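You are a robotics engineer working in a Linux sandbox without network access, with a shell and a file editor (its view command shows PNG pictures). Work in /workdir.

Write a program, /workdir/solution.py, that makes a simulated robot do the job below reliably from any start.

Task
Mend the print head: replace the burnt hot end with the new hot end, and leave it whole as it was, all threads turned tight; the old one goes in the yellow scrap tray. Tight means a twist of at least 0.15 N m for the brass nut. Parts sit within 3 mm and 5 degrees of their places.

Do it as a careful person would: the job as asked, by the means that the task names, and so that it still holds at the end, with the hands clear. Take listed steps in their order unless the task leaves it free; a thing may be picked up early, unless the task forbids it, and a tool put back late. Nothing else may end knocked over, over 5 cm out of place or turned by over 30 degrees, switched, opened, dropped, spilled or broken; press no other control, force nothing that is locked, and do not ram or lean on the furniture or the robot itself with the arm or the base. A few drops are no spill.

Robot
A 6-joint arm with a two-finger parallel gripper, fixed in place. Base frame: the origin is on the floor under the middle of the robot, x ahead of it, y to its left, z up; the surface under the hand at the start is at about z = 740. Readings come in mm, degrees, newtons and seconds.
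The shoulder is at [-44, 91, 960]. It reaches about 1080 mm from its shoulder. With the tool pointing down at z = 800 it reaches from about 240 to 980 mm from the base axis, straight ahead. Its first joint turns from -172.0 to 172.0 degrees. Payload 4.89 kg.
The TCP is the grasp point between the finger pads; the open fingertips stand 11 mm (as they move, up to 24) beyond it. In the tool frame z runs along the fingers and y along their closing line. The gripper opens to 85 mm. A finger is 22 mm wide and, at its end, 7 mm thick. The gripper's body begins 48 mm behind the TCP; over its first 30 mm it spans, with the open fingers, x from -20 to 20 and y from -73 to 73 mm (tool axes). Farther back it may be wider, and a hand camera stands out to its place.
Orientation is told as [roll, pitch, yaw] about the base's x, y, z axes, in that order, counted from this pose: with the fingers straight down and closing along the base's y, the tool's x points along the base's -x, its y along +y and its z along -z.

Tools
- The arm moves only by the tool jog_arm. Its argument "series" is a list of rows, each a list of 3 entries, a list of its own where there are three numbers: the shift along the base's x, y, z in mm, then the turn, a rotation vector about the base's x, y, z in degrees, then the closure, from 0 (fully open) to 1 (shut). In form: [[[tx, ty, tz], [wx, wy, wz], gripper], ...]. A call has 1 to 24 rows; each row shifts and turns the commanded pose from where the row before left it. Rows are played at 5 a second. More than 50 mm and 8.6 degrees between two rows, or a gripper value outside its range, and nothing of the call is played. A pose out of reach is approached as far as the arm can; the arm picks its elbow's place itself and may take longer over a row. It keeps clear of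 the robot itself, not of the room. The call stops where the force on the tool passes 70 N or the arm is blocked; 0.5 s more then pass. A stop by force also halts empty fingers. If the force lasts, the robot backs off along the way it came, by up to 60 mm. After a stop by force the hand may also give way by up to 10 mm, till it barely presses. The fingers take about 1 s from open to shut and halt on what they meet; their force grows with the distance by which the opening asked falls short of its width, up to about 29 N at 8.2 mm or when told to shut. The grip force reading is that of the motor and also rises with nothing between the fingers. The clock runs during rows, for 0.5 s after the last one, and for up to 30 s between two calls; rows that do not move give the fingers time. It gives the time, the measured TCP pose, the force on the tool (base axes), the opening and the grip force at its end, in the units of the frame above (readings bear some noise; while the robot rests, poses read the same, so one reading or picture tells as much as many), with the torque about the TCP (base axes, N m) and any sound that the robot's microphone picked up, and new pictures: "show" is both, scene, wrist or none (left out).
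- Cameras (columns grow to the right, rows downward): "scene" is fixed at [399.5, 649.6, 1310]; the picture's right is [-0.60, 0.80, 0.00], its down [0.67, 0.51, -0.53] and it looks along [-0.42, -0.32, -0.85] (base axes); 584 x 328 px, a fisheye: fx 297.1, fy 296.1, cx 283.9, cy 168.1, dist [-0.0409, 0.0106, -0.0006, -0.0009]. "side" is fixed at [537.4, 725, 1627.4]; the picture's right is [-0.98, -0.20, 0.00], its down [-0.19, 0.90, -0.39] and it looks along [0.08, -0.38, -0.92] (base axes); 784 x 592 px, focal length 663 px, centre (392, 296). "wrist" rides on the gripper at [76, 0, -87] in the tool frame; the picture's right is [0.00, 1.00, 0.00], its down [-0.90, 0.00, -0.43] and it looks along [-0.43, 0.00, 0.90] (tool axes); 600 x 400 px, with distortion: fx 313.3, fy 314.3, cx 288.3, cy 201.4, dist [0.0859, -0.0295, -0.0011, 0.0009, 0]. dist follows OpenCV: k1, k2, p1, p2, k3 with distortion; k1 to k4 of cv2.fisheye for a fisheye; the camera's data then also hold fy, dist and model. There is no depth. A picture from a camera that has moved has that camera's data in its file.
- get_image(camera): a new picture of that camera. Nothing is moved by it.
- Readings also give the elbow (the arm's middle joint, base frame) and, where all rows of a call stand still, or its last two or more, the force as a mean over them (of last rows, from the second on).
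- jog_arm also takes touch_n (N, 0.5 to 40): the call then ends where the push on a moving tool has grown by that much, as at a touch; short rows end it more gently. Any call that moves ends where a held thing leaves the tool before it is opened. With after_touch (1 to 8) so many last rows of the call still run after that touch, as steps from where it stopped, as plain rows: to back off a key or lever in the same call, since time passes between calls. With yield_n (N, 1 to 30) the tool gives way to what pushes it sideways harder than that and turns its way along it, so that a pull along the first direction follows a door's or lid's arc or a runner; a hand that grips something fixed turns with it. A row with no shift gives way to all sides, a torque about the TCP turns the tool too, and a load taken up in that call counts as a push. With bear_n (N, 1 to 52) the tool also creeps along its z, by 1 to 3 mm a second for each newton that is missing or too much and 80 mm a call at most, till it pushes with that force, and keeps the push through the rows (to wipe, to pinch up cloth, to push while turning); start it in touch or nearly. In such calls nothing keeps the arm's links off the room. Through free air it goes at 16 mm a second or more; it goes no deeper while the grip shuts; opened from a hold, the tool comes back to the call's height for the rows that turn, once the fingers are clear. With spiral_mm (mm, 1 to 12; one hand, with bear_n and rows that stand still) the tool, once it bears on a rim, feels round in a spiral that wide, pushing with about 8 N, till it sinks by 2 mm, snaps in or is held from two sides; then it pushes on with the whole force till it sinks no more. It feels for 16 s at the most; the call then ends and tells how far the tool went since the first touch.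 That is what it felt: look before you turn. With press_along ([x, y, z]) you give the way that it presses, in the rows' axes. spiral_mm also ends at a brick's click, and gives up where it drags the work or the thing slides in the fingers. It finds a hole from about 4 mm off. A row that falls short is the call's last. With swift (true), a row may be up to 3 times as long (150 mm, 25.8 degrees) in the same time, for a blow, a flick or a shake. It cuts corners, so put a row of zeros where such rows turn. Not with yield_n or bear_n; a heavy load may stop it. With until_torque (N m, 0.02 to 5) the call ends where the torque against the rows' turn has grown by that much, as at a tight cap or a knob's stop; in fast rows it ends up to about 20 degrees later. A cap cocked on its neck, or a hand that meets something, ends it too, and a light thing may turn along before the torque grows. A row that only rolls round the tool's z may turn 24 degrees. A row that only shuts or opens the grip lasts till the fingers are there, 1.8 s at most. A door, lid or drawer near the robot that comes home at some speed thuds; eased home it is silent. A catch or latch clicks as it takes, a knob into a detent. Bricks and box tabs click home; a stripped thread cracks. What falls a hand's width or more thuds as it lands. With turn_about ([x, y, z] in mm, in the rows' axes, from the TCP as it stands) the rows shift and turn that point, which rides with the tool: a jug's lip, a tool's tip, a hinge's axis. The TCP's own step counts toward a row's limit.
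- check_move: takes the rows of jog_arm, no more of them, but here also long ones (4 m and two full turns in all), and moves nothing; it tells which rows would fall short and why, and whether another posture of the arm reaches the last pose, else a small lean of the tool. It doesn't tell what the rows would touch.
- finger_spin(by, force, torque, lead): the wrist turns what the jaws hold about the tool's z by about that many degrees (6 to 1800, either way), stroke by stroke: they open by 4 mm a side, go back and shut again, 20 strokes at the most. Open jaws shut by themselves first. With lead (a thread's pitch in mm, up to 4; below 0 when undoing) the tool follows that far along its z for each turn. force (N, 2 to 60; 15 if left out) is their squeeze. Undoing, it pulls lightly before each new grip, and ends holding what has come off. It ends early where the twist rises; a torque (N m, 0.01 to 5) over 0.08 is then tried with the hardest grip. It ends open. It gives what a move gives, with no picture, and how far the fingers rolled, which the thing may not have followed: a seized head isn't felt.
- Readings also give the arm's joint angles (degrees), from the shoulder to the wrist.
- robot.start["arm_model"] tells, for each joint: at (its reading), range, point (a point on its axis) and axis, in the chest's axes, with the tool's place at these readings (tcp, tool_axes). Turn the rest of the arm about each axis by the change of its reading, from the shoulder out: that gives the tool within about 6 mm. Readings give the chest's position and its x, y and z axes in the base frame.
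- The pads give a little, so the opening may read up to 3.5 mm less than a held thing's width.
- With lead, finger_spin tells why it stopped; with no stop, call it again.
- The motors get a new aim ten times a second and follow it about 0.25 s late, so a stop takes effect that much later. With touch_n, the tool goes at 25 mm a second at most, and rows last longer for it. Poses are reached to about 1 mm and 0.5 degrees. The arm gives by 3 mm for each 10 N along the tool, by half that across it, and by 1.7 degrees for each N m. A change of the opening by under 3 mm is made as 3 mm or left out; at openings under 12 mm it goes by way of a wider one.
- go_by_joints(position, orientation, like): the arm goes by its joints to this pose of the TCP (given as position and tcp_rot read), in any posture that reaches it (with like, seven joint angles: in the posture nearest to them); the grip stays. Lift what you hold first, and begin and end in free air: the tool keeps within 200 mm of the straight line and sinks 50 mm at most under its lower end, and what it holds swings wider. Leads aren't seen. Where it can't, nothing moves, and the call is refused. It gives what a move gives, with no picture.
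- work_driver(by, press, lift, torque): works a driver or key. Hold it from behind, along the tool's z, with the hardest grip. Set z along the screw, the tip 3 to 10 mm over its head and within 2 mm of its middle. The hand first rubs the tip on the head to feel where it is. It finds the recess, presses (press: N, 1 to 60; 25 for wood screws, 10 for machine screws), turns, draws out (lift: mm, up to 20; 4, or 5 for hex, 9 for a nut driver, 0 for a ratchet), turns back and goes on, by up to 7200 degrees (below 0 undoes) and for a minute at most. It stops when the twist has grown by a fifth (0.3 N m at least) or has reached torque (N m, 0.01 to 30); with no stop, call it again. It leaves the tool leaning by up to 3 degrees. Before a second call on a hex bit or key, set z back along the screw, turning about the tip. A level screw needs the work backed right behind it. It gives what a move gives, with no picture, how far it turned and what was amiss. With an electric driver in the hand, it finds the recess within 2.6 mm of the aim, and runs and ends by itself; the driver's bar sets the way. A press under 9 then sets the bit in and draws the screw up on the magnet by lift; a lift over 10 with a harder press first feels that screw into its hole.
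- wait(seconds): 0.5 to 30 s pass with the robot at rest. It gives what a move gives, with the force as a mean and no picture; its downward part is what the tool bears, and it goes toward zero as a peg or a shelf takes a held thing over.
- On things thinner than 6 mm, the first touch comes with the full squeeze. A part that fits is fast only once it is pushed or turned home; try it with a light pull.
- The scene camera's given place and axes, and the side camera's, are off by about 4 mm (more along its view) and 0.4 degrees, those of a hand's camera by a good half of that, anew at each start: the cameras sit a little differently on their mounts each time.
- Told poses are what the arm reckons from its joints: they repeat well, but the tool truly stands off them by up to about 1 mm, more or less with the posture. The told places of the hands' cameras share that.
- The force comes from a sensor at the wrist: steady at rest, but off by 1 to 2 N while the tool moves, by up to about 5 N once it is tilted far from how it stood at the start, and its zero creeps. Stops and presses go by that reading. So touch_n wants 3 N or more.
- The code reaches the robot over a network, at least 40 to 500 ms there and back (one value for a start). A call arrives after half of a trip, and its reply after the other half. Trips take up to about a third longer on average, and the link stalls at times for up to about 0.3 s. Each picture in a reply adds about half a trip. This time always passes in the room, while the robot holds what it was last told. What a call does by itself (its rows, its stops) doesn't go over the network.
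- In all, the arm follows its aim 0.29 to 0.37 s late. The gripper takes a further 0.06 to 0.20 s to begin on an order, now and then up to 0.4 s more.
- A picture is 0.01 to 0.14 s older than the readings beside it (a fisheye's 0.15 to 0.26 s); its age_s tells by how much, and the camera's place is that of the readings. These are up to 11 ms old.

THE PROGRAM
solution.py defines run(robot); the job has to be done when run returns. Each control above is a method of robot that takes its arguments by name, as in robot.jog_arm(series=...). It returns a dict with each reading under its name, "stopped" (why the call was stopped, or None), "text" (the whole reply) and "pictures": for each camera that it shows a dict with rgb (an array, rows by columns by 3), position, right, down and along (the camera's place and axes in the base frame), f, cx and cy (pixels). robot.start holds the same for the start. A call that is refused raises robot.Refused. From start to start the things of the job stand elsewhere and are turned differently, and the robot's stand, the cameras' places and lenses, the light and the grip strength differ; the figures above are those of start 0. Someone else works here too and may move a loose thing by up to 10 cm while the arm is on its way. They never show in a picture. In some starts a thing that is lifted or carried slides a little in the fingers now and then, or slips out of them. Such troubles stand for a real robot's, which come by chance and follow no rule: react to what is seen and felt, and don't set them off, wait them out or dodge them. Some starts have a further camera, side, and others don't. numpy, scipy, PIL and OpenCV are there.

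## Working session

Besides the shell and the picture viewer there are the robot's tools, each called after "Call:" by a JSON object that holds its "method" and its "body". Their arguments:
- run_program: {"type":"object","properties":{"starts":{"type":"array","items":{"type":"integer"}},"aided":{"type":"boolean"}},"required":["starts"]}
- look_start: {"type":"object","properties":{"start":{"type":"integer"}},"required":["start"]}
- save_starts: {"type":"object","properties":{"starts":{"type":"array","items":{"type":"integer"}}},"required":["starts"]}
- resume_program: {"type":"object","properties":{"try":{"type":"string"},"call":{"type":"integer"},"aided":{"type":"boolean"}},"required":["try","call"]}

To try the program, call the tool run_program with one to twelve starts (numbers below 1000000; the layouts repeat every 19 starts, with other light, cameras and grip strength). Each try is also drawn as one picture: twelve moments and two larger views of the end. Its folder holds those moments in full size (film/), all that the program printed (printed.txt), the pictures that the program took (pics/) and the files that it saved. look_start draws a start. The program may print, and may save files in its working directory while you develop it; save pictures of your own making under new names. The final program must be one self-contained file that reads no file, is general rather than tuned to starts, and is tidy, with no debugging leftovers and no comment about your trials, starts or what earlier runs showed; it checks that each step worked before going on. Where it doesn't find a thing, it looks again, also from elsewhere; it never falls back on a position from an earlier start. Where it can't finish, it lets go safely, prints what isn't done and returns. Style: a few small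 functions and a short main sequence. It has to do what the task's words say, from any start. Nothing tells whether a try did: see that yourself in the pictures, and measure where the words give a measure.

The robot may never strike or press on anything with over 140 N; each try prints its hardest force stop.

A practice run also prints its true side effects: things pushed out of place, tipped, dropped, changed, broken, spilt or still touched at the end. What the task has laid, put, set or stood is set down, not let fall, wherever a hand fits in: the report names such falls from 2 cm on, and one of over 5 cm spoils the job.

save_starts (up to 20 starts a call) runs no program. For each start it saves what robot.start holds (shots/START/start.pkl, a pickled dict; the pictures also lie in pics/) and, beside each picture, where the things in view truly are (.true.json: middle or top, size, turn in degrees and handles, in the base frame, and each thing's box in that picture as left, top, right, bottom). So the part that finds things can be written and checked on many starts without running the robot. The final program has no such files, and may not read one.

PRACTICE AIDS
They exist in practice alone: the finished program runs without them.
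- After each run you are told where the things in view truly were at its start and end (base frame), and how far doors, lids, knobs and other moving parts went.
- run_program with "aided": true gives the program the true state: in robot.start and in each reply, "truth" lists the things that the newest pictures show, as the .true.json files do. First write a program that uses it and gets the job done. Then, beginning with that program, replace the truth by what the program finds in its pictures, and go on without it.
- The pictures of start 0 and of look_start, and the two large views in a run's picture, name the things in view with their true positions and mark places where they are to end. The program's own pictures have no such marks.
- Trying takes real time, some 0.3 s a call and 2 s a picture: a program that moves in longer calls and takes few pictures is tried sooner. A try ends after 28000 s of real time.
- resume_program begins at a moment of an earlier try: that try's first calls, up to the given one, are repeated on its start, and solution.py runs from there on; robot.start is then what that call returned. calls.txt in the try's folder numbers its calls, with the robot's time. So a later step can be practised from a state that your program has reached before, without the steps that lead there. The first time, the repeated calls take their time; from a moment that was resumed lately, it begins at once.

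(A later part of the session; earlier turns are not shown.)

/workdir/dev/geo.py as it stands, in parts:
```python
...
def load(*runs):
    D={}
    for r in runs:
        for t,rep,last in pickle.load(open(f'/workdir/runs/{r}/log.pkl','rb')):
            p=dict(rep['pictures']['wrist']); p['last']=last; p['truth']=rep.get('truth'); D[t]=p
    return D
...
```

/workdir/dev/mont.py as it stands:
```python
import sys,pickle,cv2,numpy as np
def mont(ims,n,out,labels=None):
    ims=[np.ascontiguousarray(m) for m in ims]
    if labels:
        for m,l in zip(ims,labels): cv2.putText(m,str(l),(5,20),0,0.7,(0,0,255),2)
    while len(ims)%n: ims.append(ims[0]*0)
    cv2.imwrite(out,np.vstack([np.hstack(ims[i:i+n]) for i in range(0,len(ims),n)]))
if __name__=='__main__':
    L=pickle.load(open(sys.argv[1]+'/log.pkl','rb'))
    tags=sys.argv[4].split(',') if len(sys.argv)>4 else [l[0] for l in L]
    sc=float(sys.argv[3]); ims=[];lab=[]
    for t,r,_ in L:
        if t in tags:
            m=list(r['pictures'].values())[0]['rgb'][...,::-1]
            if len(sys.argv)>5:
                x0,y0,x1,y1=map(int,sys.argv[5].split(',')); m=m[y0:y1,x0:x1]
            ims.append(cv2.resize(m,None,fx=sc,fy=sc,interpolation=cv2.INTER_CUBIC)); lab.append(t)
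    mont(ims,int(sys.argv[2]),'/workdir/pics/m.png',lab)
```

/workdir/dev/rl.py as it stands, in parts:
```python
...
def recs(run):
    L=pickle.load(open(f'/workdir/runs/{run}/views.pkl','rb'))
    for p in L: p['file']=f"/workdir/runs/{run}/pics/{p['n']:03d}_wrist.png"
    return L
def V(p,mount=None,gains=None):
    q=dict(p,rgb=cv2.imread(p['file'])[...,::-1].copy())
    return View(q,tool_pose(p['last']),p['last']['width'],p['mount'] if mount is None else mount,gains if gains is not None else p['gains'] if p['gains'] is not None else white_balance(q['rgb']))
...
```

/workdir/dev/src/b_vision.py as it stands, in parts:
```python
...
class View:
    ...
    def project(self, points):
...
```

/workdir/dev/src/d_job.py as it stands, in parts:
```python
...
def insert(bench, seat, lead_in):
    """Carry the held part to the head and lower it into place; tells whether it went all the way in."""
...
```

```bash
cd /workdir; cat dev/src/b_vision.py dev/src/c_arm.py
```

```text
# ---------------------------------------------------------------- seeing

def cast(eye, rays, scene):
    """Depth (in ray lengths) and colour of what each ray meets first in a list of (shape, pose)."""
    depth, colour = np.full(len(rays), np.inf), np.full(len(rays), WOOD)
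    for shape, place in scene:
        start = apply(inverse(place), eye).astype(np.float32)
        ways = (rays @ place[:3, :3]).astype(np.float32).T
        for planes, paint in zip(shape.planes, shape.colours):
            slope = planes[:, :3] @ ways
            slope[slope == 0] = 1e-9
            reach = -(planes[:, :3] @ start + planes[:, 3])[:, None] / slope
            enter = np.where(slope < 0, reach, 0).max(0)
            hit = (enter < np.where(slope > 0, reach, np.inf).min(0)) & (enter < depth) & (enter > 0)
            depth[hit], colour[hit] = enter[hit], paint
    return depth, colour


def from_above(points, scene):
    """Height and colour of the uppermost thing over each of these (x, y) points."""
    eye = np.append(np.mean(points, 0), 9000)
    depth, colour = cast(eye, np.column_stack([points, np.zeros(len(points))]) - eye, scene)
    return 9000 * (1 - depth), colour


def grid(xs, ys):
    return np.stack(np.meshgrid(xs, ys), -1)


def likeness(tones, colour):
    """How much pixels look like a colour, from 0 to 1."""
    tolerance = np.append(0.24, 0.1 + 0.22 * np.abs(TONES[colour, 1:]))
    return np.exp(-0.5 * (((tones - TONES[colour]) / tolerance) ** 2).sum(-1)).astype(np.float32)


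def white_balance(rgb):
    """Gains that give the table, which fills most of a picture from high up, its model colour."""
    pixels = rgb[:len(rgb) * 3 // 5].reshape(-1, 3) + BLACK_LEVEL
    woody = likeness(np.log(pixels) @ OPPONENTS, WOOD)
    return PAINTS[WOOD] / np.median(pixels[woody > 0.3 * np.percentile(woody, 90)], 0)


class View:
    """A picture of the wrist camera with its geometry."""

    def __init__(self, picture, tool, width, mount, gains):
        self.image = ((cv2.GaussianBlur(picture["rgb"].astype(np.float32), (0, 0), 0.7) + BLACK_LEVEL)
                      * np.float32(gains))
        self.lens = np.array([[picture["f"], 0, picture["cx"]], [0, picture["fy"], picture["cy"]], [0, 0, 1]])
        self.dist = np.array(picture["dist"], float)
        self.camera = np.eye(4)
        self.camera[:3] = np.transpose([picture[key] for key in ("right", "down", "along", "position")])
        self.camera = self.camera @ mount
        self.tool = tool
        self.hand = (fingers(width), tool)

    @property
    def eye(self):
        return self.camera[:3, 3]

    def project(self, points):
        local = apply(inverse(self.camera), points)
        x, y = np.moveaxis(np.clip(local[..., :2] / np.maximum(local[..., 2:], 1), -1.2, 1.2), -1, 0)
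        k1, k2, p1, p2, k3 = self.dist
        rr = x * x + y * y
        gain = 1 + rr * (k1 + rr * (k2 + rr * k3))
        bent = np.stack([x * gain + 2 * p1 * x * y + p2 * (rr + 2 * x * x),
                         y * gain + 2 * p2 * x * y + p1 * (rr + 2 * y * y)], -1)
        return bent * self.lens.diagonal()[:2] + self.lens[:2, 2]

    def rays(self, pixels):
        flat = cv2.undistortPoints(np.reshape(pixels, (-1, 1, 2)).astype(float), self.lens, self.dist)[:, 0]
        return np.column_stack([flat, np.ones(len(flat))]) @ self.camera[:3, :3].T

    def inside(self, pixels):
        return ((pixels >= 2) & (pixels < np.array(self.image.shape[1::-1]) - 3)).all(-1)

    def sample(self, pixels):
        return cv2.remap(self.image, pixels.astype(np.float32), None, cv2.INTER_LINEAR,
                         borderMode=cv2.BORDER_REPLICATE)

    def flatten(self, points, z):
        """The picture's tones at a grid of (x, y) points on a level plane, and which of them are in sight."""
        points = np.dstack([points, np.full(points.shape[:2], z)])
        pixels = self.project(points)
        seen = self.inside(pixels)
        seen[seen] = cast(self.eye, points[seen] - self.eye, [self.hand])[1] != FINGER
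        return np.log(self.sample(pixels)) @ OPPONENTS, seen


def edges_of(view, shape, place, scene, reach):
    """A shape's visible contour: points, normals in the picture, and the offsets and strengths of edges nearby."""
    eye = apply(inverse(place), view.eye)
    pixel = np.linalg.norm(eye) / view.lens[0, 0]
    points, outward, colour = shape.outline(eye, 3 * pixel)
    inner, outer = (apply(place, points + side * 1.5 * pixel * outward) for side in (-1, 1))
    depth, seen = cast(view.eye, np.vstack([inner, outer]) - view.eye, [(shape, place), view.hand] + scene)
    (depth_in, depth_out), (seen_in, seen_out) = np.split(depth, 2), np.split(seen, 2)
    step = 2 * (PAINTS[seen_out] - PAINTS[seen_in]) / (PAINTS[seen_out] + PAINTS[seen_in]) @ OPPONENTS
    contrast = np.linalg.norm(step, axis=1)
    centre = view.project(apply(place, points))
    keep = ((seen_in == colour) & (depth_in > 0.95) & (depth_out > 0.995) & (seen_out != FINGER)
            & (contrast > 0.3) & view.inside(centre))
    if keep.sum() < 12:
        return None
    normal = unit(view.project(outer) - view.project(inner))[keep]
    offsets = np.arange(-reach - 1.5, reach + 1.6, 0.5)
    line = view.sample(centre[keep, None] + offsets[:, None] * normal[:, None])
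    change = (line[:, 4:] - line[:, :-4]) / line.mean(1, keepdims=True) @ OPPONENTS
    rise = (change * unit(step[keep])[:, None]).sum(-1) / contrast[keep, None]
    before, here, after = rise[:, :-2], rise[:, 1:-1], rise[:, 2:]
    peak = (here > before) & (here >= after) & (here > 0)
    spots = offsets[3:-3] + 0.25 * peak * (before - after) / np.minimum(before + after - 2 * here, -1e-6)
    return points[keep], normal, spots, peak * np.minimum(2 * here, 1) ** 2


def slopes_of(view, place, points, normals):
    """How far contour points move across the contour for each small move of the thing, then of the camera."""
    moves = [nudge(step) for step in 0.01 * np.eye(6)]
    places = [place @ move for move in moves] + [view.camera @ inverse(view.camera @ move) @ place for move in moves]
    start = view.project(apply(place, points))
    return np.transpose([((view.project(apply(moved, points)) - start) * normals).sum(1) / 0.01 for moved in places])


def align(slopes, spots, strengths, spread, so_far, reach):
    """The step in the unknowns that brings contour points onto edges, and the share of points that find one."""
    step = np.zeros(len(spread))
    for blur in np.geomspace(reach / 2, 0.7, 12):
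        votes = strengths * np.exp(-0.5 * ((spots - (slopes @ step)[:, None]) / blur) ** 2)
        support = votes.sum(1) / (votes.sum(1) + 0.1)
        aims = (votes * spots).sum(1) / (votes.sum(1) + 1e-9)
        weighted = slopes.T * support / (2 * blur) ** 2
        step = np.linalg.solve(weighted @ slopes + np.diag(spread ** -2.0), weighted @ aims - so_far / spread ** 2)
    return step, support.mean()


def fit(views, shape, place, scene, spread, reaches=(12, 6, 3)):
    """Refine a pose on the edges; spread tells how far each of its six values may be off.

    With six more values the camera's place on its mount is refined too.
    Returns the pose, the support that it has in the edges and the correction of the mount.
    """
    spread = np.maximum(np.append(spread, np.zeros(12 - len(spread))), 1e-3)
    total, mount, support = np.zeros(12), np.eye(4), 0.0
    for reach in reaches:
        found = [(view, edges_of(view, shape, place, scene, reach)) for view in views]
        found = [(slopes_of(view, place, *edges[:2]), *edges[2:]) for view, edges in found if edges]
        if not found:
            return place, 0.0, mount
        step, support = align(*(np.vstack(column) for column in zip(*found)), spread, total, reach)
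        total, place, mount = total + step, place @ nudge(step[:6]), mount @ nudge(step[6:])
        for view in views:
            view.camera = view.camera @ nudge(step[6:])
    return place, support, mount


def colour_match(view, shape, place, scene):
    """How well the picture shows the shape's main colours where they should be, from 0 to 1."""
    corners = view.project(apply(place, shape.corners))
    pixels = grid(*np.linspace(corners.min(0), corners.max(0), 36).T).reshape(-1, 2)
    rays = view.rays(pixels)
    depth, colour = cast(view.eye, rays, [(shape, place)])
    seen = (depth < cast(view.eye, rays, [view.hand] + scene)[0]) & view.inside(pixels)
    if seen.sum() < 0.3 * np.isfinite(depth).sum() + 1:
        return 0.0
    tones = np.log(view.sample(pixels[None]))[0] @ OPPONENTS
    return min(likeness(tones[seen & (colour == c)], c).mean() for c in main_colours(colour[seen]))


def main_colours(colours):
    return [c for c in np.unique(colours) if c != WOOD and (colours == c).sum() > 0.055 * (colours != WOOD).sum()]


def candidates(view, shape, rest, period, count=3):
    """Scores and poses at which the picture resembles the shape, lying like rest but for its place and heading."""
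    corners = apply(rest, shape.corners)
    cell = (view.eye[2] - corners[:, 2].mean()) / 130
    ahead = view.camera[:3, 2]
    points = grid(*[np.arange(-170, 171) * cell] * 2) + (view.eye - ahead * 130 * cell / ahead[2])[:2]
    half = int(np.linalg.norm(corners[:, :2], axis=1).max() / cell) + 5
    patch = grid(*[np.arange(-half, half + 1) * cell] * 2)
    heights, plan = (layer.reshape(patch.shape[:2]) for layer in from_above(patch.reshape(-1, 2), [(shape, rest)]))
    ring = (cv2.dilate(np.uint8(plan != WOOD), np.ones((9, 9))) > 0) & (plan == WOOD)
    yaws, colours = np.arange(0, period, 12), main_colours(plan)
    scores = np.ones((len(yaws), *points.shape[:2]), np.float32)
    for colour in colours:
        tones, seen = view.flatten(points, np.median(heights[plan == colour]))
        alike = likeness(tones, colour) * seen
        pattern = np.float32((plan == colour) / (plan == colour).sum() - 0.7 * ring / ring.sum())
        for score, yaw in zip(scores, yaws):
            turned = cv2.warpAffine(pattern, cv2.getRotationMatrix2D((half, half), -float(yaw), 1), pattern.shape)
            score *= np.maximum(cv2.filter2D(alike, -1, turned, borderType=cv2.BORDER_CONSTANT), 0.01)
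    for _ in range(count):
        k, row, column = best = np.unravel_index(scores.argmax(), scores.shape)
        yield scores[best] ** (1 / len(colours)), pose((*points[row, column], 0), yaws[k]) @ rest
        near = np.linalg.norm(points - points[row, column], axis=-1) < half * cell * 0.6
        scores[np.abs(wrapped(yaws - yaws[k], period)) < 40] *= ~near


# ---------------------------------------------------------------- moving

FULL_WIDTH = 85.0
WAIST = np.array([60.0, 0.0])   # the first joint's axis
WRIST_LIMIT = 168.0


def reach_at(z):
    """How far from the first joint the upright tool reaches at this height."""
    return np.hypot(100 + np.sqrt(815 ** 2 - (z - 718) ** 2), 130) - 6


def bearing(matrix):
    x, y = matrix[:2, 3] - WAIST
    return np.degrees(np.arctan2(y, x))


def within_reach(matrix):
    """The pose, drawn towards the robot if it lies too far out."""
    matrix, out = matrix.copy(), matrix[:2, 3] - WAIST
    matrix[:2, 3] = WAIST + unit(out) * min(np.linalg.norm(out), reach_at(matrix[2, 3]))
    return matrix


def at_height(matrix, z):
    return raised(matrix, z - matrix[2, 3])


class Arm:
    """Straight moves of the tool and the fingers' opening."""

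    def __init__(self, robot):
        self.robot, self.reading = robot, robot.start
        self.closure = float(np.clip(1 - self.width / FULL_WIDTH, 0, 1))

    @property
    def tool(self):
        roll, pitch, yaw = self.reading["tcp_rot"]
        return pose(self.reading["position"], yaw, pitch, roll) @ DOWN

    @property
    def width(self):
        return self.reading["width"]

    def jog(self, steps, **options):
        """Play (shift, turn) steps; tells whether all of them ran."""
        for first in range(0, len(steps), 24):
            rows = [[list(map(float, shift)), list(map(float, turn)), self.closure]
                    for shift, turn in steps[first:first + 24]]
            self.reading = self.robot.jog_arm(series=rows, **options)
            if self.reading["stopped"]:
                return False
        return True

    def wrist_angle(self, target):
        """The last joint's angle at the target, and the turn about the vertical that leads there."""
        unturned = self.reading["joint angles"][-1] + bearing(target) - bearing(self.tool)
        angle = wrapped(unturned - heading(target) + heading(self.tool))
        return angle, unturned - angle

    def move(self, target, step=40.0, **options):
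        start, yaw = self.tool, self.wrist_angle(target)[1]
        lean = turn_between(pose(yaw=yaw) @ start, target)
        shift = (target - start)[:3, 3]
        count = int(np.ceil(max(np.linalg.norm(shift) / step, (abs(yaw) + np.linalg.norm(lean)) / 8, 1)))
        turns = [Rotation.from_rotvec(lean * share, degrees=True) * Rotation.from_euler("z", yaw * share, degrees=True)
                 for share in np.linspace(0, 1, count + 1)]
        return self.jog([(shift / count, (end * begin.inv()).as_rotvec(degrees=True))
                         for begin, end in zip(turns, turns[1:])], **options)

    def settle(self, target):
        """Move to a pose nearby and take out what is left of the error."""
        for _ in range(3):
            if gap(self.tool, target) < 0.7 and np.linalg.norm(turn_between(self.tool, target)) < 0.7:
                break
            if not self.move(target, step=15):
                return False
        return gap(self.tool, target) < 2

    def travel(self, target, lowest, step=40.0):
        """Go up, across at no less than the lowest height, and down to the target."""
        level = max(lowest, target[2, 3], self.tool[2, 3])
        for way_point in (at_height(self.tool, level), at_height(target, level), target):
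            way_point = within_reach(way_point)
            far = gap(self.tool, way_point) > 2 or np.linalg.norm(turn_between(self.tool, way_point)) > 2
            if far and not self.move(way_point, step):
                return False
        return True

    def feel(self, target, step=3.0):
        """Move gently towards the target; tells how far short of it a touch ended the move."""
        self.move(target, step, touch_n=4)
        return self.tool[2, 3] - target[2, 3]

    def set_width(self, width):
        self.closure = float(np.clip(1 - width / FULL_WIDTH, 0, 1))
        self.jog([(np.zeros(3), np.zeros(3))] * 2)

    def spin(self, by, **options):
        """Turn the nut between the fingers; tells why that stopped, if it did."""
        self.reading = self.robot.finger_spin(by=by, force=20, lead=float(np.sign(by)), **options)
        self.closure = float(np.clip(1 - self.width / FULL_WIDTH, 0, 1))
        return self.reading["stopped"] or ""
```

```bash
cd /workdir; cat dev/src/d_job.py dev/src/z_dev.py dev/rl.py
```

```text
# ---------------------------------------------------------------- the job

TABLE_GUESS = 740.0
HEAD_TOP = 86.0
SURVEY_BEARINGS = (35, 60, 10, -15, 85, -40)
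SURVEY_RADIUS, SURVEY_HEIGHT = 640.0, 410.0
TIGHT_TORQUE = 0.25
LEVEL = np.array([15, 15, 0, 0, 0, 10])   # how far a thing that lies flat may be off where it is expected
IN_HAND = np.array([3, 0.5, 3, 1, 5, 1])    # the same for a held part, in the tool's axes


@dataclass(eq=False)
class Thing:
    name: str
    shape: Shape
    period: int                  # the turn about the vertical after which it looks the same
    seat: np.ndarray = None      # its pose in the head's frame
    grip: np.ndarray = None      # the tool's pose in its frame
    width: float = 0.0           # its width between the fingers
    place: np.ndarray = None     # where it was last seen

    @property
    def foot(self):
        return self.shape.corners[:, 2].min()

    @property
    def top(self):
        return self.shape.corners[:, 2].max()


class Bench:
    """What is known about the things on the table, and the ways to look for them."""

    def __init__(self, robot):
        self.arm = Arm(robot)
        self.table, self.mount, self.gains = TABLE_GUESS, np.eye(4), None
        self.head = Thing("print head", HEAD, 360)
        self.scrap = Thing("scrap tray", SCRAP_TRAY, 180)
        self.spares = Thing("spares tray", SPARES_TRAY, 180)
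        self.nut = Thing("brass nut", NUT, 12, pose((0, 43.1, 72)), pose((0, 0, 27)) @ DOWN, 25)
        self.shroud = Thing("fan shroud", SHROUD, 180, pose((0, 0, 39)), pose((0, 0, 45), 90) @ DOWN, 42)
        self.old = Thing("burnt hot end", BURNT, 360, pose((0, 0, 47)), pose((0, 0, 22.6)) @ DOWN, 22)
        self.new = Thing("new hot end", NEW, 360, pose((0, 0, 47)), pose((0, 0, 22.6)) @ DOWN, 22)
        self.things = [self.head, self.scrap, self.spares, self.nut, self.shroud, self.old, self.new]
        self.mounted = [self.nut, self.shroud, self.old]
        self.held, self.in_hand = None, None
        self.overviews = []

    def scene(self, without=None):
        for part in self.mounted if self.head.place is not None else []:
            part.place = self.head.place @ part.seat
        if self.held:
            self.held.place = self.arm.tool @ self.in_hand
        return [(thing.shape, thing.place) for thing in self.things if thing.place is not None and thing is not without]

    def carry_height(self):
        """The TCP height at which the fingers and what they hold pass over the head."""
        return self.table + HEAD_TOP + 5 + (-(self.held.foot) + self.held.grip[2, 3] if self.held else 25)

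    def look(self):
        picture = self.arm.robot.get_image(camera="wrist")["pictures"]["wrist"]
        if self.gains is None:
            self.gains = white_balance(picture["rgb"])
        return View(picture, self.arm.tool, self.arm.width, self.mount, self.gains)

    def look_at(self, place, height, yaw):
        """A picture of a place from this height over the table."""
        target = pose((*place[:2, 3], self.table + height), yaw) @ pose((-0.3 * max(height - 130, 0), 0, 0)) @ DOWN
        self.arm.travel(target, self.carry_height())
        return self.look()

    def judge(self, thing, view, guess, spread=LEVEL):
        """The thing's pose near the guess, and how well the picture bears it out."""
        scene = self.scene(thing)
        place, support, _ = fit([view], thing.shape, guess, scene, spread)
        return place, support * colour_match(view, thing.shape, place, scene)

    def ground(self, point):
        """The height of what a part would lie on at this point."""
        bases = [(thing.shape, thing.place) for thing in (self.head, self.scrap, self.spares) if thing.place is not None]
        return max(from_above(np.array([point]), bases)[0][0], self.table)

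    def detect(self, thing, view):
        """Search a whole picture for the thing; tells whether it is there."""
        best = 0.0
        for score, guess in candidates(view, thing.shape, pose((0, 0, self.table - thing.foot)), thing.period):
            if thing.grip is not None:
                guess = raised(guess, self.ground(guess[:2, 3]) - self.table)
            place, quality = self.judge(thing, view, guess)
            if score > 0.25 and quality > 0.1 and score * quality > best:
                best, found = score * quality, place
        if best:
            if thing.place is not None and thing.period < 360:
                found = found @ pose(yaw=thing.period * round((heading(thing.place) - heading(found)) / thing.period))
            thing.place = found
        return best > 0

    def track(self, thing, view):
        """Refresh the pose of a thing that should be where it was; tells whether it is."""
        level = pose((*thing.place[:2, 3], self.table - thing.foot), heading(thing.place))
        if thing.grip is not None:
            level = raised(level, self.ground(level[:2, 3]) - self.table)
        place, quality = self.judge(thing, view, level)
        if quality > 0.15 and gap(place, thing.place) < 8:
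            thing.place = place
            return True
        return False

    def survey(self, wanted):
        """Look over the table from high up until the wanted things are found."""
        for angle in SURVEY_BEARINGS:
            station = pose(yaw=angle) @ pose((SURVEY_RADIUS, 0, self.table + SURVEY_HEIGHT)) @ DOWN
            self.arm.travel(station, station[2, 3])
            self.overviews.append(self.look())
            wanted = [thing for thing in wanted if not self.detect(thing, self.overviews[-1])]
            if not wanted:
                return
        raise Failure(f"the {wanted[0].name} was not found")

    def find(self, thing):
        """Look for a thing where it was last seen, then from other sides, then everywhere."""
        for height, turn in ((170, 0), (260, 0), (220, 90), (220, -90)):
            if self.detect(thing, self.look_at(thing.place, height, bearing(thing.place) + turn)):
                return
        self.survey([thing])

    def free_spot(self):
        """A bare, roomy spot on the table near the head."""
        cell = 5.0
        points = grid(*[np.arange(-90, 91) * cell] * 2) + self.head.place[:2, 3]
        free = np.zeros(points.shape[:2], bool)
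        for view in self.overviews:
            tones, seen = view.flatten(points, self.table)
            free |= seen & (np.abs(tones - TONES[WOOD]) < (0.45, 0.09, 0.16)).all(-1)
        free = cv2.morphologyEx(np.uint8(free), cv2.MORPH_CLOSE, np.ones((3, 3))) > 0
        free &= ~np.isfinite(from_above(points.reshape(-1, 2), self.scene(self.held))[0]).reshape(free.shape)
        free &= np.linalg.norm(points - WAIST, axis=-1) < reach_at(self.table + 150) + 50
        room = cell * cv2.distanceTransform(np.pad(np.uint8(free), 1), cv2.DIST_L2, 5)[1:-1, 1:-1]
        merit = np.minimum(room, 105) - 0.2 * np.linalg.norm(points - self.head.place[:2, 3], axis=-1)
        best = np.unravel_index(np.where(room > 65, merit, -np.inf).argmax(), room.shape)
        if room[best] <= 65:
            raise Failure("there is no free spot on the table")
        return pose((*points[best], self.table))


def feel_table(bench):
    """Measure the table's height with the fingertips."""
    arm, spot = bench.arm, bench.free_spot()
    tips_down = spot @ pose((0, 0, tip_length(25)), bearing(spot)) @ DOWN
    arm.travel(raised(tips_down, 30), bench.carry_height())
    arm.set_width(25)
    if arm.feel(raised(tips_down, -20), step=1.5) < 2:
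        raise Failure("the table was not felt")
    bench.table = arm.tool[2, 3] - tip_length(25)
    for thing in (bench.head, bench.scrap, bench.spares):
        thing.place = at_height(thing.place, bench.table)
    arm.move(raised(tips_down, 30))
    arm.set_width(FULL_WIDTH)


def calibrate(bench):
    """Find the camera's true place on the hand from three views of the head."""
    head = bench.head
    for _ in range(3):
        views = [bench.look_at(head.place, 125, heading(head.place) + turn) for turn in (-90, 0, 90)]
        place, support, mount = fit(views, HEAD, head.place, bench.scene(head),
                                    [*LEVEL[:2], 0, *LEVEL[3:], 3, 3, 5, 0.3, 0.3, 0.3], (24, 12, 6, 3, 3))
        if support > 0.55:
            head.place, bench.mount = place, bench.mount @ mount
            return
        bench.find(head)
    raise Failure("the print head could not be measured")


def grip_pose(bench, part):
    """The tool's pose for gripping a part where it is."""
    if part is bench.nut:
        yaw = heading(bench.head.place) + 90 if part in bench.mounted else bearing(part.place)
        return pose(part.place[:3, 3], yaw) @ part.grip
    options = [part.place @ pose(yaw=turn) @ part.grip for turn in (0, 180)]
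    return next(option for option in options if abs(bench.arm.wrist_angle(option)[0]) < WRIST_LIMIT)


def reach_around(bench, part):
    """Bring the open fingers round a part, making sure on the way that it is still where it was."""
    arm = bench.arm
    watched = bench.head if part in bench.mounted else part
    for _ in range(6):
        bench.scene()
        arm.travel(raised(grip_pose(bench, part), 40), bench.carry_height())
        arm.set_width(part.width + 14)
        if bench.track(watched, bench.look()):
            bench.scene()
            target = grip_pose(bench, part)
            if arm.settle(raised(target, 40)) and arm.feel(target) < 1.5 and bench.track(watched, bench.look()):
                bench.scene()
                if gap(grip_pose(bench, part), target) < 2.5:
                    arm.settle(grip_pose(bench, part))
                    return
        arm.move(at_height(arm.tool, max(arm.tool[2, 3], bench.carry_height())))
        arm.set_width(FULL_WIDTH)
        bench.find(watched)
    raise Failure(f"the fingers could not get round the {part.name}")


def take_hold(bench, part):
    """Close the fingers on a part and lift it; tells whether it came along."""
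    arm = bench.arm
    arm.set_width(0)
    bench.held, bench.in_hand = part, inverse(arm.tool) @ part.place
    if part in bench.mounted:
        bench.mounted.remove(part)
    if holding(bench):
        arm.move(raised(arm.tool, 20), step=4)
        arm.move(at_height(arm.tool, max(arm.tool[2, 3], bench.carry_height())), step=15)
    return holding(bench)


def holding(bench):
    """Whether the part is still between the fingers; if it is not, they open."""
    if bench.held and abs(bench.arm.width - bench.held.width) > 3.5:
        let_go(bench)
    return bench.held is not None


def let_go(bench):
    arm = bench.arm
    bench.scene()
    arm.set_width(bench.held.width + 14)
    bench.held = None
    arm.move(at_height(arm.tool, max(arm.tool[2, 3], bench.carry_height())), step=15)


def check_hold(bench, view):
    """Measure how the held part sits in the fingers."""
    part = bench.held
    turn = np.abs(bench.in_hand[:3, :3].T)
    place, quality = bench.judge(part, view, view.tool @ bench.in_hand, np.append(turn @ IN_HAND[:3], turn @ IN_HAND[3:]))
    if quality > 0.1:
        bench.in_hand = inverse(view.tool) @ place
    return quality > 0.1


def tool_for(bench, goal):
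    """The tool's pose that brings the held part to the goal."""
    if bench.held is bench.nut:
        tool = pose(yaw=heading(goal) + 90) @ DOWN
        return pose(goal[:3, 3] - apply(tool, bench.in_hand[:3, 3])) @ tool
    return goal @ inverse(bench.in_hand)


def set_down(bench, goal):
    """Carry the held part over a place, lower it till it rests and let go; tells whether that worked."""
    arm = bench.arm
    arm.travel(raised(tool_for(bench, goal), 25), bench.carry_height(), step=25)
    if not holding(bench):
        return False
    check_hold(bench, bench.look())
    arm.feel(raised(tool_for(bench, goal), -4), step=1.5)
    if not holding(bench):
        return False
    let_go(bench)
    return True


def park(bench):
    part, spot = bench.held, bench.free_spot()
    return set_down(bench, spot @ pose((0, 0, -part.foot), bearing(spot) - 90 * (part is bench.nut)))


def insert(bench, seat, lead_in):
    """Carry the held part to the head and lower it into place; tells whether it went all the way in."""
    arm = bench.arm
    arm.travel(at_height(tool_for(bench, bench.head.place @ seat), bench.carry_height()), bench.carry_height(), step=25)
    for _ in range(8):
        if not holding(bench):
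            return False
        view = bench.look()
        check_hold(bench, view)
        if not bench.track(bench.head, view):
            arm.move(at_height(arm.tool, bench.carry_height()))
            bench.find(bench.head)
            return insert(bench, seat, lead_in)
        target = tool_for(bench, bench.head.place @ seat)
        if gap(arm.tool, raised(target, lead_in)) < 1.0:
            if arm.feel(raised(target, -1.5), step=1.2) < 3 and holding(bench):
                return True
        arm.settle(raised(target, lead_in))
    raise Failure(f"the {bench.held.name} would not go in")


def unscrew_nut(bench):
    arm, nut = bench.arm, bench.nut
    reach_around(bench, nut)
    for _ in range(8):
        if "come off" in arm.spin(-720):
            bench.scene()
            nut.place = at_height(nut.place, arm.tool[2, 3] - nut.grip[2, 3])
            bench.mounted.remove(nut)
            return take_hold(bench, nut)
        arm.settle(at_height(grip_pose(bench, nut), arm.tool[2, 3]))
    raise Failure("the nut did not come off")


def tighten_nut(bench):
    arm, nut = bench.arm, bench.nut
    bench.held = None
    bench.mounted.append(nut)
    bench.scene()
    for _ in range(8):
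        if "twist" in arm.spin(720, torque=TIGHT_TORQUE):
            arm.move(at_height(arm.tool, bench.carry_height()), step=15)
            return
        arm.settle(at_height(grip_pose(bench, nut), arm.tool[2, 3]))
    raise Failure("the nut did not get tight")


def pick(bench, part):
    for _ in range(4):
        reach_around(bench, part)
        if take_hold(bench, part):
            return
        bench.find(part)
    raise Failure(f"the {part.name} could not be picked up")


def scrap_old(bench):
    for _ in range(4):
        pick(bench, bench.old)
        bench.arm.travel(at_height(tool_for(bench, bench.scrap.place), bench.carry_height()), bench.carry_height(), step=25)
        if holding(bench):
            if not bench.track(bench.scrap, bench.look()):
                bench.find(bench.scrap)
            if holding(bench) and set_down(bench, raised(bench.scrap.place, 4 - bench.old.foot)):
                return
    raise Failure("the burnt hot end is not in the scrap tray")


def refit(bench, part, seat, lead_in):
    for _ in range(4):
        pick(bench, part)
        if insert(bench, seat, lead_in):
            return
    raise Failure(f"the {part.name} is not in its place")


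def run(robot):
    bench = Bench(robot)
    try:
        bench.survey([bench.head, bench.scrap, bench.spares, bench.new])
        bench.overviews.append(bench.look_at(bench.head.place, 300, bearing(bench.head.place)))
        feel_table(bench)
        calibrate(bench)
        if unscrew_nut(bench):
            park(bench)
        pick(bench, bench.shroud)
        park(bench)
        scrap_old(bench)
        for part, lead_in in ((bench.new, 16), (bench.shroud, 18)):
            refit(bench, part, part.seat, lead_in)
            let_go(bench)
            bench.mounted.append(part)
            bench.look()
        refit(bench, bench.nut, raised(bench.nut.seat, 6), 7)
        tighten_nut(bench)
        bench.look_at(bench.head.place, 160, heading(bench.head.place))
    except Failure as trouble:
        print("Not finished:", trouble)


# ================= development logging
import pickle as _pk, time as _tm, sys as _sys
_L = {'views': [], 'txt': [], 'truth': {}, 'n': 0, 'ev': []}
def _say(*a):
    _L['txt'].append(' '.join(str(x) for x in a))
def _f(m): return f"({m[0,3]:.1f},{m[1,3]:.1f},{m[2,3]:.1f}|{heading(m):.1f} t{np.degrees(np.arccos(min(1,abs(m[2,2])))):.1f})"
class _Spy:
    def __init__(s, r): s.r = r; s.start = r.start; s.Refused = r.Refused; s.last = r.start
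    def __getattr__(s, name):
        def call(**kw):
            r = getattr(s.r, name)(**kw); _L['n'] += 1
            st = []; f = _sys._getframe(1)
            while f and f.f_code.co_name != 'run':
                if not f.f_code.co_name.startswith(('_', '<')) and f.f_code.co_name not in ('jog',): st.append(f.f_code.co_name)
                f = f.f_back
            tag = '.'.join(st[::-1])
            for t in r.get('truth') or []:
                if 'centre' in t and name == 'get_image':
                    o = _L['truth'].get(t['name'])
                    if o and t['name'] in ('spare print head', 'yellow scrap tray', 'spares tray', 'leaflet') and np.linalg.norm(np.subtract(o['centre'], t['centre'])) > 2.5:
                        _say('   MOVED', t['name'], o['centre'], o['yaw'], '->', t['centre'], t['yaw']); _L['ev'].append('moved ' + t['name'])
                    _L['truth'][t['name']] = t
            if name == 'get_image':
                p = {k: v for k, v in r['pictures']['wrist'].items() if k != 'rgb'}
                _L['views'].append(dict(p, n=_L['n'], tag=tag, last={k: v for k, v in s.last.items() if k not in ('pictures', 'truth')}, truth=r.get('truth'), est={t.name: None if t.place is None else t.place.copy() for t in _B[0].things}, mount=_B[0].mount.copy(), gains=_B[0].gains, held=_B[0].held and _B[0].held.name, table=_B[0].table))
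                _say(_L['n'], tag, 'PIC')
            elif 'position' in r:
                s.last = r
                _say(_L['n'], tag, f"t{r['time']:.0f}", r['position'], r['tcp_rot'], 'F', r['contact_force'], 'w', r['width'], ('STOP ' + r['stopped'][:70]) if r['stopped'] else '', ('rolled %s T %s' % (r.get('fingers rolled'), r['torque'])) if name == 'finger_spin' else '')
                if r['stopped'] and 'left the tool' in r['stopped']: _L['ev'].append(f"slip@{_L['n']}:{tag.split('.')[0]}")
            return r
        return call
_B = []
_init, _judge, _cand, _run = Bench.__init__, Bench.judge, candidates, run
def _i(self, robot): _init(self, robot); _B.append(self)
Bench.__init__ = _i
_TN = {'print head': ('spare print head', 12), 'scrap tray': ('yellow scrap tray', 0)}
def _j(self, thing, view, guess, *a, **k):
    out = _judge(self, thing, view, guess, *a, **k); place, q = out[:2]
    n, off = _TN.get(thing.name, (thing.name, -4 if 'hot end' in thing.name else 0)); t = _L['truth'].get(n); e = ''
    if t:
        X = pose(t['centre'], t['yaw'] - 90) @ pose((off, 0, 0))
        e = f"true ({X[0,3]:.1f},{X[1,3]:.1f},z{t['foot_top_z']}|{t['yaw']-90:.0f} t{t['tilt']}) err {gap(X, place, 2):.1f}"
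    _say('      judge', thing.name, 'HELD' if thing is self.held else '', _f(place), f"q {q:.2f} moved {gap(place, guess):.1f}", e)
    return out
Bench.judge = _j
def candidates(*a, **k):
    for s, g in _cand(*a, **k):
        _say(f'     cand {s:.2f}', _f(g)); yield s, g
def run(robot):
    t0 = _tm.process_time(); spy = _Spy(robot)
    try: _run(spy)
    finally:
        open('dev.txt', 'w').write('\n'.join(_L['txt']) + '\n'); _pk.dump(_L['views'], open('views.pkl', 'wb'))
        print(f"t {spy.last['time']:.0f} cpu {_tm.process_time()-t0:.0f} pics {len(_L['views'])}", _L['ev'])
import pickle,cv2,numpy as np,glob,sys,time
from mont import mont
exec(''.join(open(f).read() for f in sorted(glob.glob('/workdir/dev/src/[a-e]_*.py'))))
np.set_printoptions(precision=2,suppress=True,linewidth=200)
def tool_pose(r):
    a,b,c=r['tcp_rot']; return pose(r['position'],c,b,a)@DOWN
def recs(run):
    L=pickle.load(open(f'/workdir/runs/{run}/views.pkl','rb'))
    for p in L: p['file']=f"/workdir/runs/{run}/pics/{p['n']:03d}_wrist.png"
    return L
def V(p,mount=None,gains=None):
    q=dict(p,rgb=cv2.imread(p['file'])[...,::-1].copy())
    return View(q,tool_pose(p['last']),p['last']['width'],p['mount'] if mount is None else mount,gains if gains is not None else p['gains'] if p['gains'] is not None else white_balance(q['rgb']))
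def overlay(v,scene,scale=2,crop=None,hand=False,size=None,only=None):
    m=np.clip(v.image[...,::-1]-20,0,255); m=cv2.resize((255*(m/255.)**0.7).astype(np.uint8),None,fx=scale,fy=scale,interpolation=cv2.INTER_CUBIC)
    def dot(uv,c):
        for u in (uv+0.5)*scale-0.5: cv2.circle(m,(int(u[0]*16),int(u[1]*16)),12,c,-1,cv2.LINE_AA,4)
    for i,(s,p) in enumerate(scene[:only]):
        e=edges_of(v,s,p,scene[:i]+scene[i+1:],3)
        if e is None: continue
        uv=v.project(apply(p,e[0])); good=(e[3]*(abs(e[2])<1)).max(1)>0.15
        dot(uv[good],(0,255,0)); dot(uv[~good],(255,0,255))
    if hand:
        s,p=v.hand; pts,_,_=s.outline(apply(np.linalg.inv(p),v.eye),2); dot(v.project(apply(p,pts)),(255,255,0))
    if size:
        s,p=scene[0]; c=v.project(apply(p,s.corners.mean(0))).astype(int); x=np.clip(c[0]-size//2,0,600-size); y=np.clip(c[1]-size//2,0,400-size); crop=(x,y,x+size,y+size)
    if crop: m=m[crop[1]*scale:crop[3]*scale,crop[0]*scale:crop[2]*scale]
    return m
```

View /workdir/start0/pics/000_side.png

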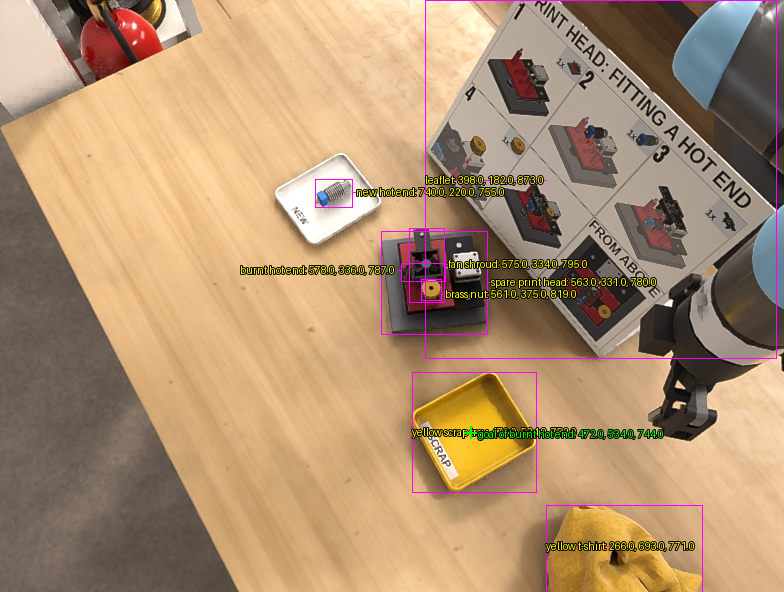

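```bash
cd /workdir; ls runs/008_start0 runs/008_start0/pics | head -60; head -12 runs/008_start0/calls.txt; cat /tmp/h.py; cat dev/mont.py; nproc; free -g; python3 -c "import numba" ; cat shots/0/pics/*side*.true.json 2>/dev/null | head -c 3500
```

```text
runs/008_start0:
calls.txt
dev.txt
film
film.png
pics
printed.txt
solution.py
views.pkl

runs/008_start0/pics:
000_scene.json
000_scene.png
000_side.json
000_side.png
000_wrist.json
000_wrist.png
003_wrist.json
003_wrist.png
007_wrist.json
007_wrist.png
019_wrist.json
019_wrist.png
021_wrist.json
021_wrist.png
024_wrist.json
024_wrist.png
028_wrist.json
028_wrist.png
036_wrist.json
036_wrist.png
064_wrist.json
064_wrist.png
072_wrist.json
072_wrist.png
079_wrist.json
079_wrist.png
089_wrist.json
089_wrist.png
097_wrist.json
097_wrist.png
104_wrist.json
104_wrist.png
113_wrist.json
113_wrist.png
115_wrist.json
115_wrist.png
123_wrist.json
123_wrist.png
129_wrist.json
129_wrist.png
139_wrist.json
139_wrist.png
144_wrist.json
144_wrist.png
148_wrist.json
148_wrist.png
153_wrist.json
153_wrist.png
156_wrist.json
1 1.8 s jog_arm
2 3.9 s jog_arm
3 4.0 s get_image
4 9.2 s jog_arm
5 10.5 s jog_arm
6 10.6 s get_image
7 12.7 s jog_arm
8 14.9 s jog_arm
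9 16.8 s jog_arm
10 21.9 s jog_arm
11 22.8 s jog_arm
12 24.8 s jog_arm
import sys; sys.path.insert(0,'/workdir/dev')
from rl import *
ims=[]
for r in ['008_start0']+[f'009_start{i}' for i in (1,2,3,4,5,6,8,11)]:
    L=recs(r); H=L[2]['est']['print head']; pts=grid(*[np.arange(-150,150)*3.]*2)+H[:2,3]
    row=[]; free=np.zeros((300,300),bool)
    for p in L[:2]:
        v=V(p); t,seen=v.flatten(pts,740); rgb=np.clip(np.exp(t@np.linalg.inv(OPPONENTS))-20,0,255)*seen[...,None]
        row.append(rgb[...,::-1].astype(np.uint8)); free|=seen&(np.abs(t-TONES[0])<(0.45,0.09,0.16)).all(-1)
    row.append(np.dstack([np.uint8(free)*255]*3)); ims.append(np.hstack(row))
mont(ims,2,'/workdir/pics/m.png')
import sys,pickle,cv2,numpy as np
def mont(ims,n,out,labels=None):
    ims=[np.ascontiguousarray(m) for m in ims]
    if labels:
        for m,l in zip(ims,labels): cv2.putText(m,str(l),(5,20),0,0.7,(0,0,255),2)
    while len(ims)%n: ims.append(ims[0]*0)
    cv2.imwrite(out,np.vstack([np.hstack(ims[i:i+n]) for i in range(0,len(ims),n)]))
if __name__=='__main__':
    L=pickle.load(open(sys.argv[1]+'/log.pkl','rb'))
    tags=sys.argv[4].split(',') if len(sys.argv)>4 else [l[0] for l in L]
    sc=float(sys.argv[3]); ims=[];lab=[]
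    for t,r,_ in L:
        if t in tags:
            m=list(r['pictures'].values())[0]['rgb'][...,::-1]
            if len(sys.argv)>5:
                x0,y0,x1,y1=map(int,sys.argv[5].split(',')); m=m[y0:y1,x0:x1]
            ims.append(cv2.resize(m,None,fx=sc,fy=sc,interpolation=cv2.INTER_CUBIC)); lab.append(t)
    mont(ims,int(sys.argv[2]),'/workdir/pics/m.png',lab)
2
               total        used        free      shared  buff/cache   available
Mem:               3           0           3           0           0           3
Swap:              0           0           0
{"time_s": 0.0, "things": [{"name": "spare print head", "centre": [563.0, 331.0, 780.0], "size": [145.0, 135.0, 81.0], "yaw": 109.0, "tilt": 0, "foot_top_z": [740.0, 821.0], "box": [381, 231, 487, 334]}, {"name": "new hot end", "centre": [740.0, 220.0, 755.0], "size": [22.0, 60.0, 22.0], "yaw": 137.0, "tilt": 0, "foot_top_z": [744.0, 766.0], "box": [315, 179, 352, 207]}, {"name": "fan shroud", "centre": [575.0, 334.0, 795.0], "size": [108.0, 42.0, 33.0], "yaw": 109.0, "tilt": 0, "foot_top_z": [779.0, 812.0], "box": [409, 228, 444, 302]}, {"name": "brass nut", "centre": [561.0, 375.0, 819.0], "size": [25.0, 25.0, 14.0], "yaw": 109.0, "tilt": 0, "foot_top_z": [812.0, 826.0], "box": [421, 279, 441, 300]}, {"name": "burnt hot end", "centre": [578.0, 336.0, 787.0], "size": [22.0, 60.0, 22.0], "yaw": 109.0, "tilt": 0, "foot_top_z": [776.0, 798.0], "box": [401, 263, 445, 281]}, {"name": "yellow scrap tray", "top": [472.0, 534.0, 744.0], "size": [104.0, 120.0], "yaw": 130.0}, {"name": "yellow scrap tray", "centre": [472.0, 534.0, 752.0], "size": [115.0, 130.0, 25.0], "yaw": 130.0, "tilt": 0, "foot_top_z": [740.0, 765.0], "box": [412, 372, 536, 492]}, {"name": "yellow t-shirt", "centre": [266.0, 693.0, 771.0],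 "corners": [[318.0, 782.0, 753.0], [203.0, 792.0, 743.0], [172.0, 651.0, 757.0], [339.0, 608.0, 789.0]], "top_z": 837.0, "own_corners": [[223.0, 689.0, 742.0], [272.0, 723.0, 741.0], [305.0, 777.0, 741.0], [259.0, 634.0, 741.0]], "lies_open": 0.2, "neck": [317.0, 722.0, 762.0], "box": [546, 505, 702, 592]}, {"name": "leaflet", "centre": [398.0, 182.0, 873.0], "size": [420.0, 193.0, 265.0], "yaw": 136.0, "tilt": 0, "foot_top_z": [740.0, 1005.0], "box": [425, 0, 776, 358]}]}Traceback (most recent call last):
  File "<string>", line 1, in <module>
    import numba
ModuleNotFoundError: No module named 'numba'
```

```bash
cd /workdir; python3 - <<'E'
s=open('dev/rl.py').read()
s=s.replace("""    for p in L: p['file']=f"/workdir/runs/{run}/pics/{p['n']:03d}_wrist.png\"""","""    F=[f for f in sorted(glob.glob(f'/workdir/runs/{run}/pics/*_wrist.png')) if not f.endswith('000_wrist.png')]
    if len(F)!=len(L): print('pics',len(F),len(L))
    for p,f in zip(L,F): p['file']=f""")
open('dev/rl.py','w').write(s)
E
python3 /tmp/h.py
```

```text
(no output)
```

View /workdir/pics/m.png

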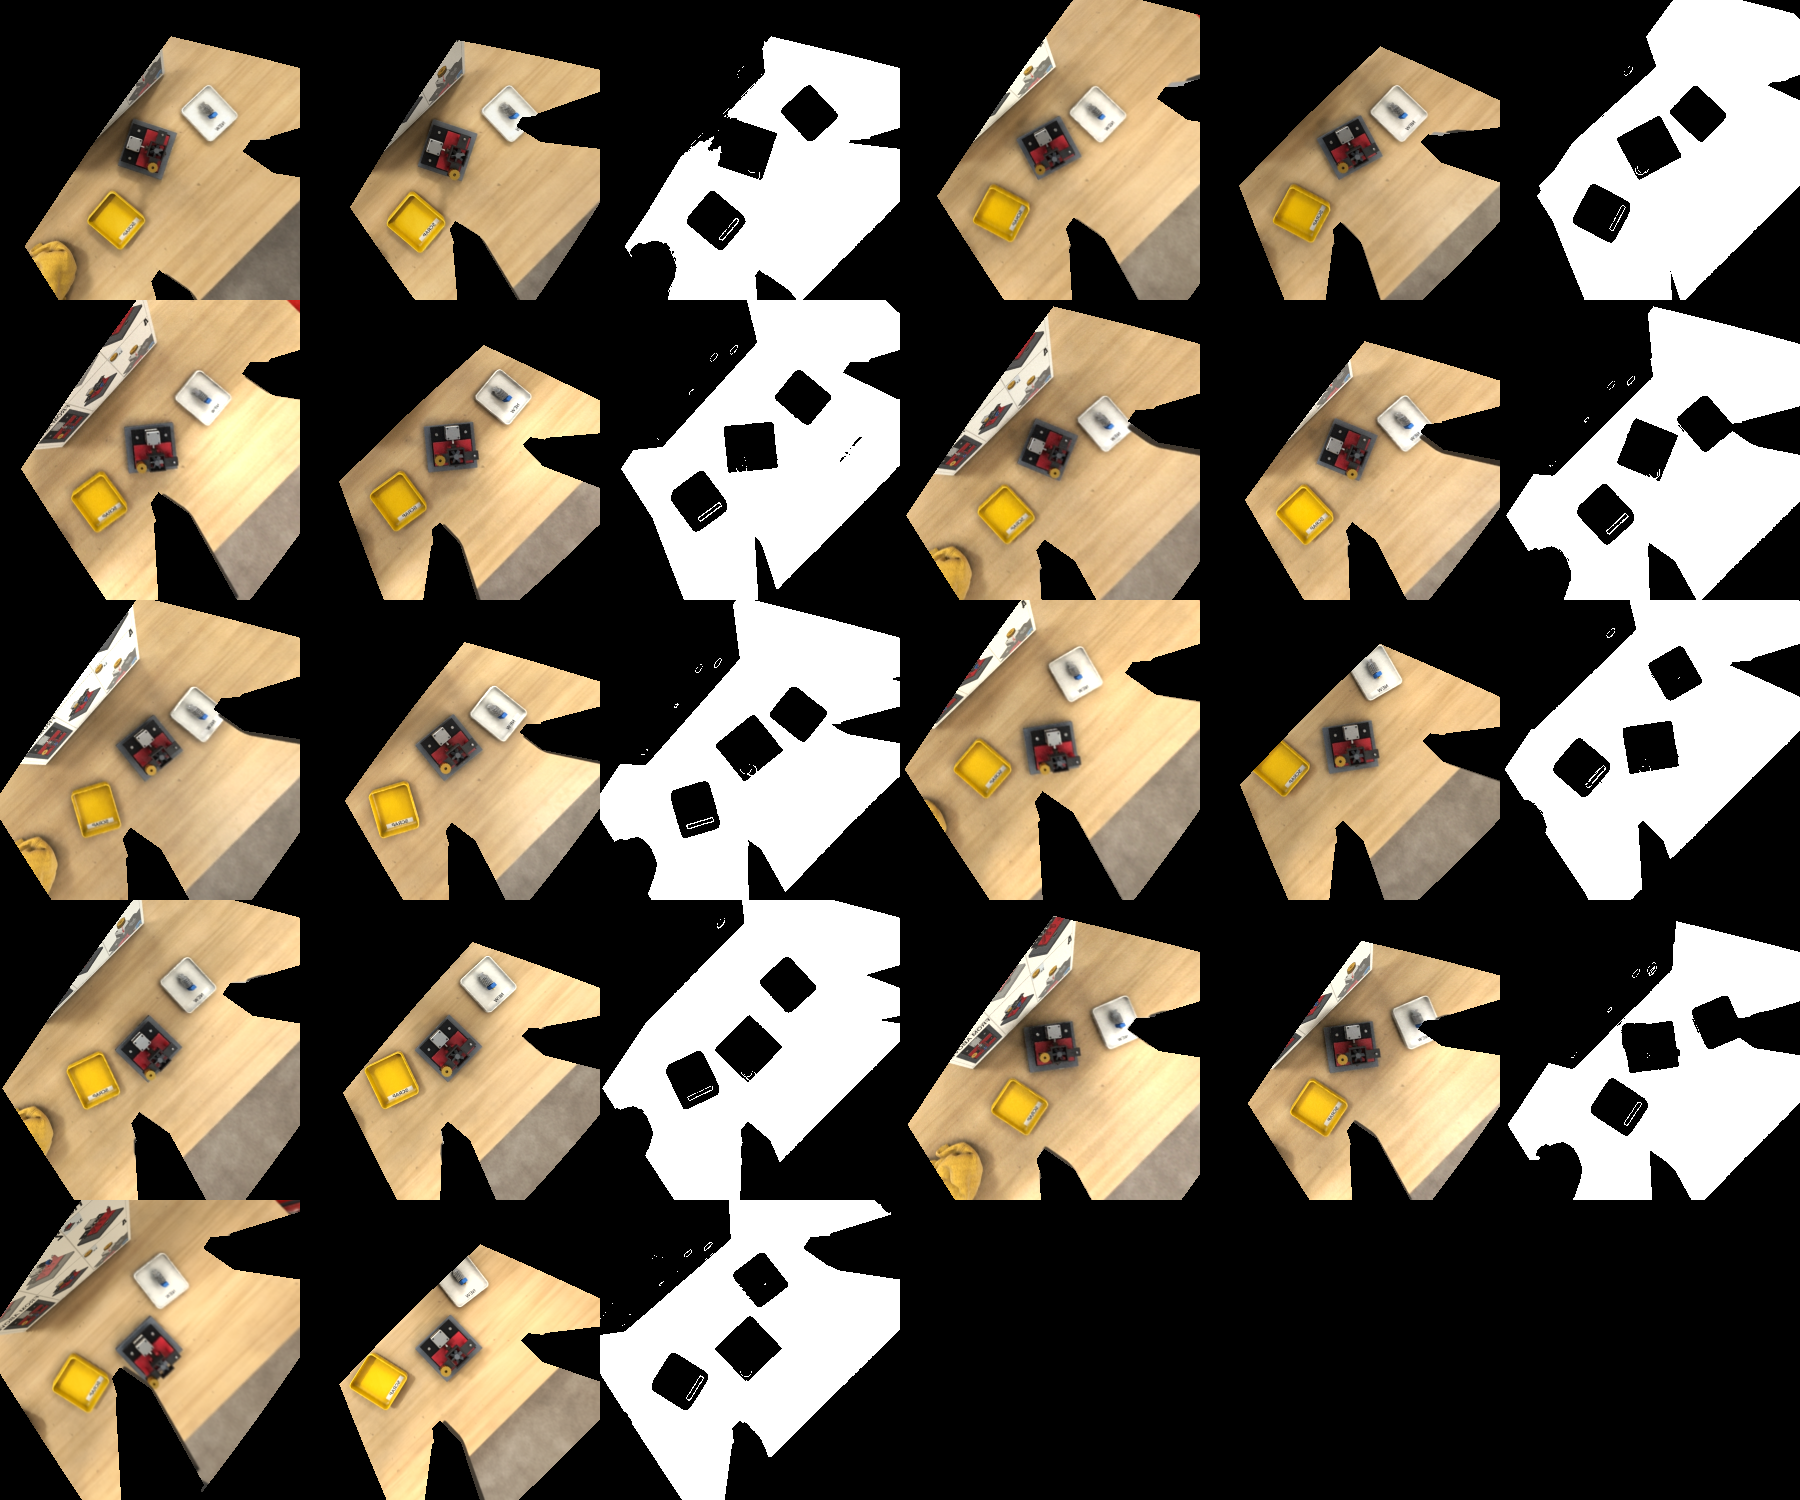

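```bash
cd /workdir; cat > /tmp/h.py <<'E'
import sys; sys.path.insert(0,'/workdir/dev')
from rl import *
ims=[];lab=[]
for r,name,n0 in (('009_start8','brass nut',42),('009_start5','fan shroud',53),('009_start8','fan shroud',107)):
    L=recs(r); c=[]
    for p in L:
        t=[t for t in p['truth'] if t['name']==name]
        if p['n']>n0 and t:
            t=t[0]; v=V(p); b=t['box']; d=np.linalg.norm(v.eye-t['centre'])
            if b[0]>3 and b[1]>3 and b[2]<596 and b[3]<396: c.append((d,p,t,v))
    c.sort(key=lambda x:x[0])
    for d,p,t,v in c[:4]:
        u=v.project(np.array(t['centre'])); h=(22 if 'nut' in name else 70)*313/d
        m=cv2.getRectSubPix(cv2.imread(p['file']),(int(2*h),int(2*h)),tuple(map(float,u))); m=cv2.resize((255*(m/255.)**0.7).astype(np.uint8),(400,400),interpolation=cv2.INTER_CUBIC)
        ims.append(m); lab.append(f"{p['n']} d{d:.0f} t{t['tilt']}")
    print(r,t)
mont(ims,4,'/workdir/pics/m.png',lab)
import pickle; s=pickle.load(open('shots/0/start.pkl','rb')); print({k:np.round(v,2).tolist() if k!='slides' else v for k,v in s['arm_model'].items()})
E
python3 /tmp/h.py
```

```text
Traceback (most recent call last):
  File "/tmp/h.py", line 9, in <module>
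    t=t[0]; v=V(p); b=t['box']; d=np.linalg.norm(v.eye-t['centre'])
                      ~^^^^^^^
KeyError: 'box'
```

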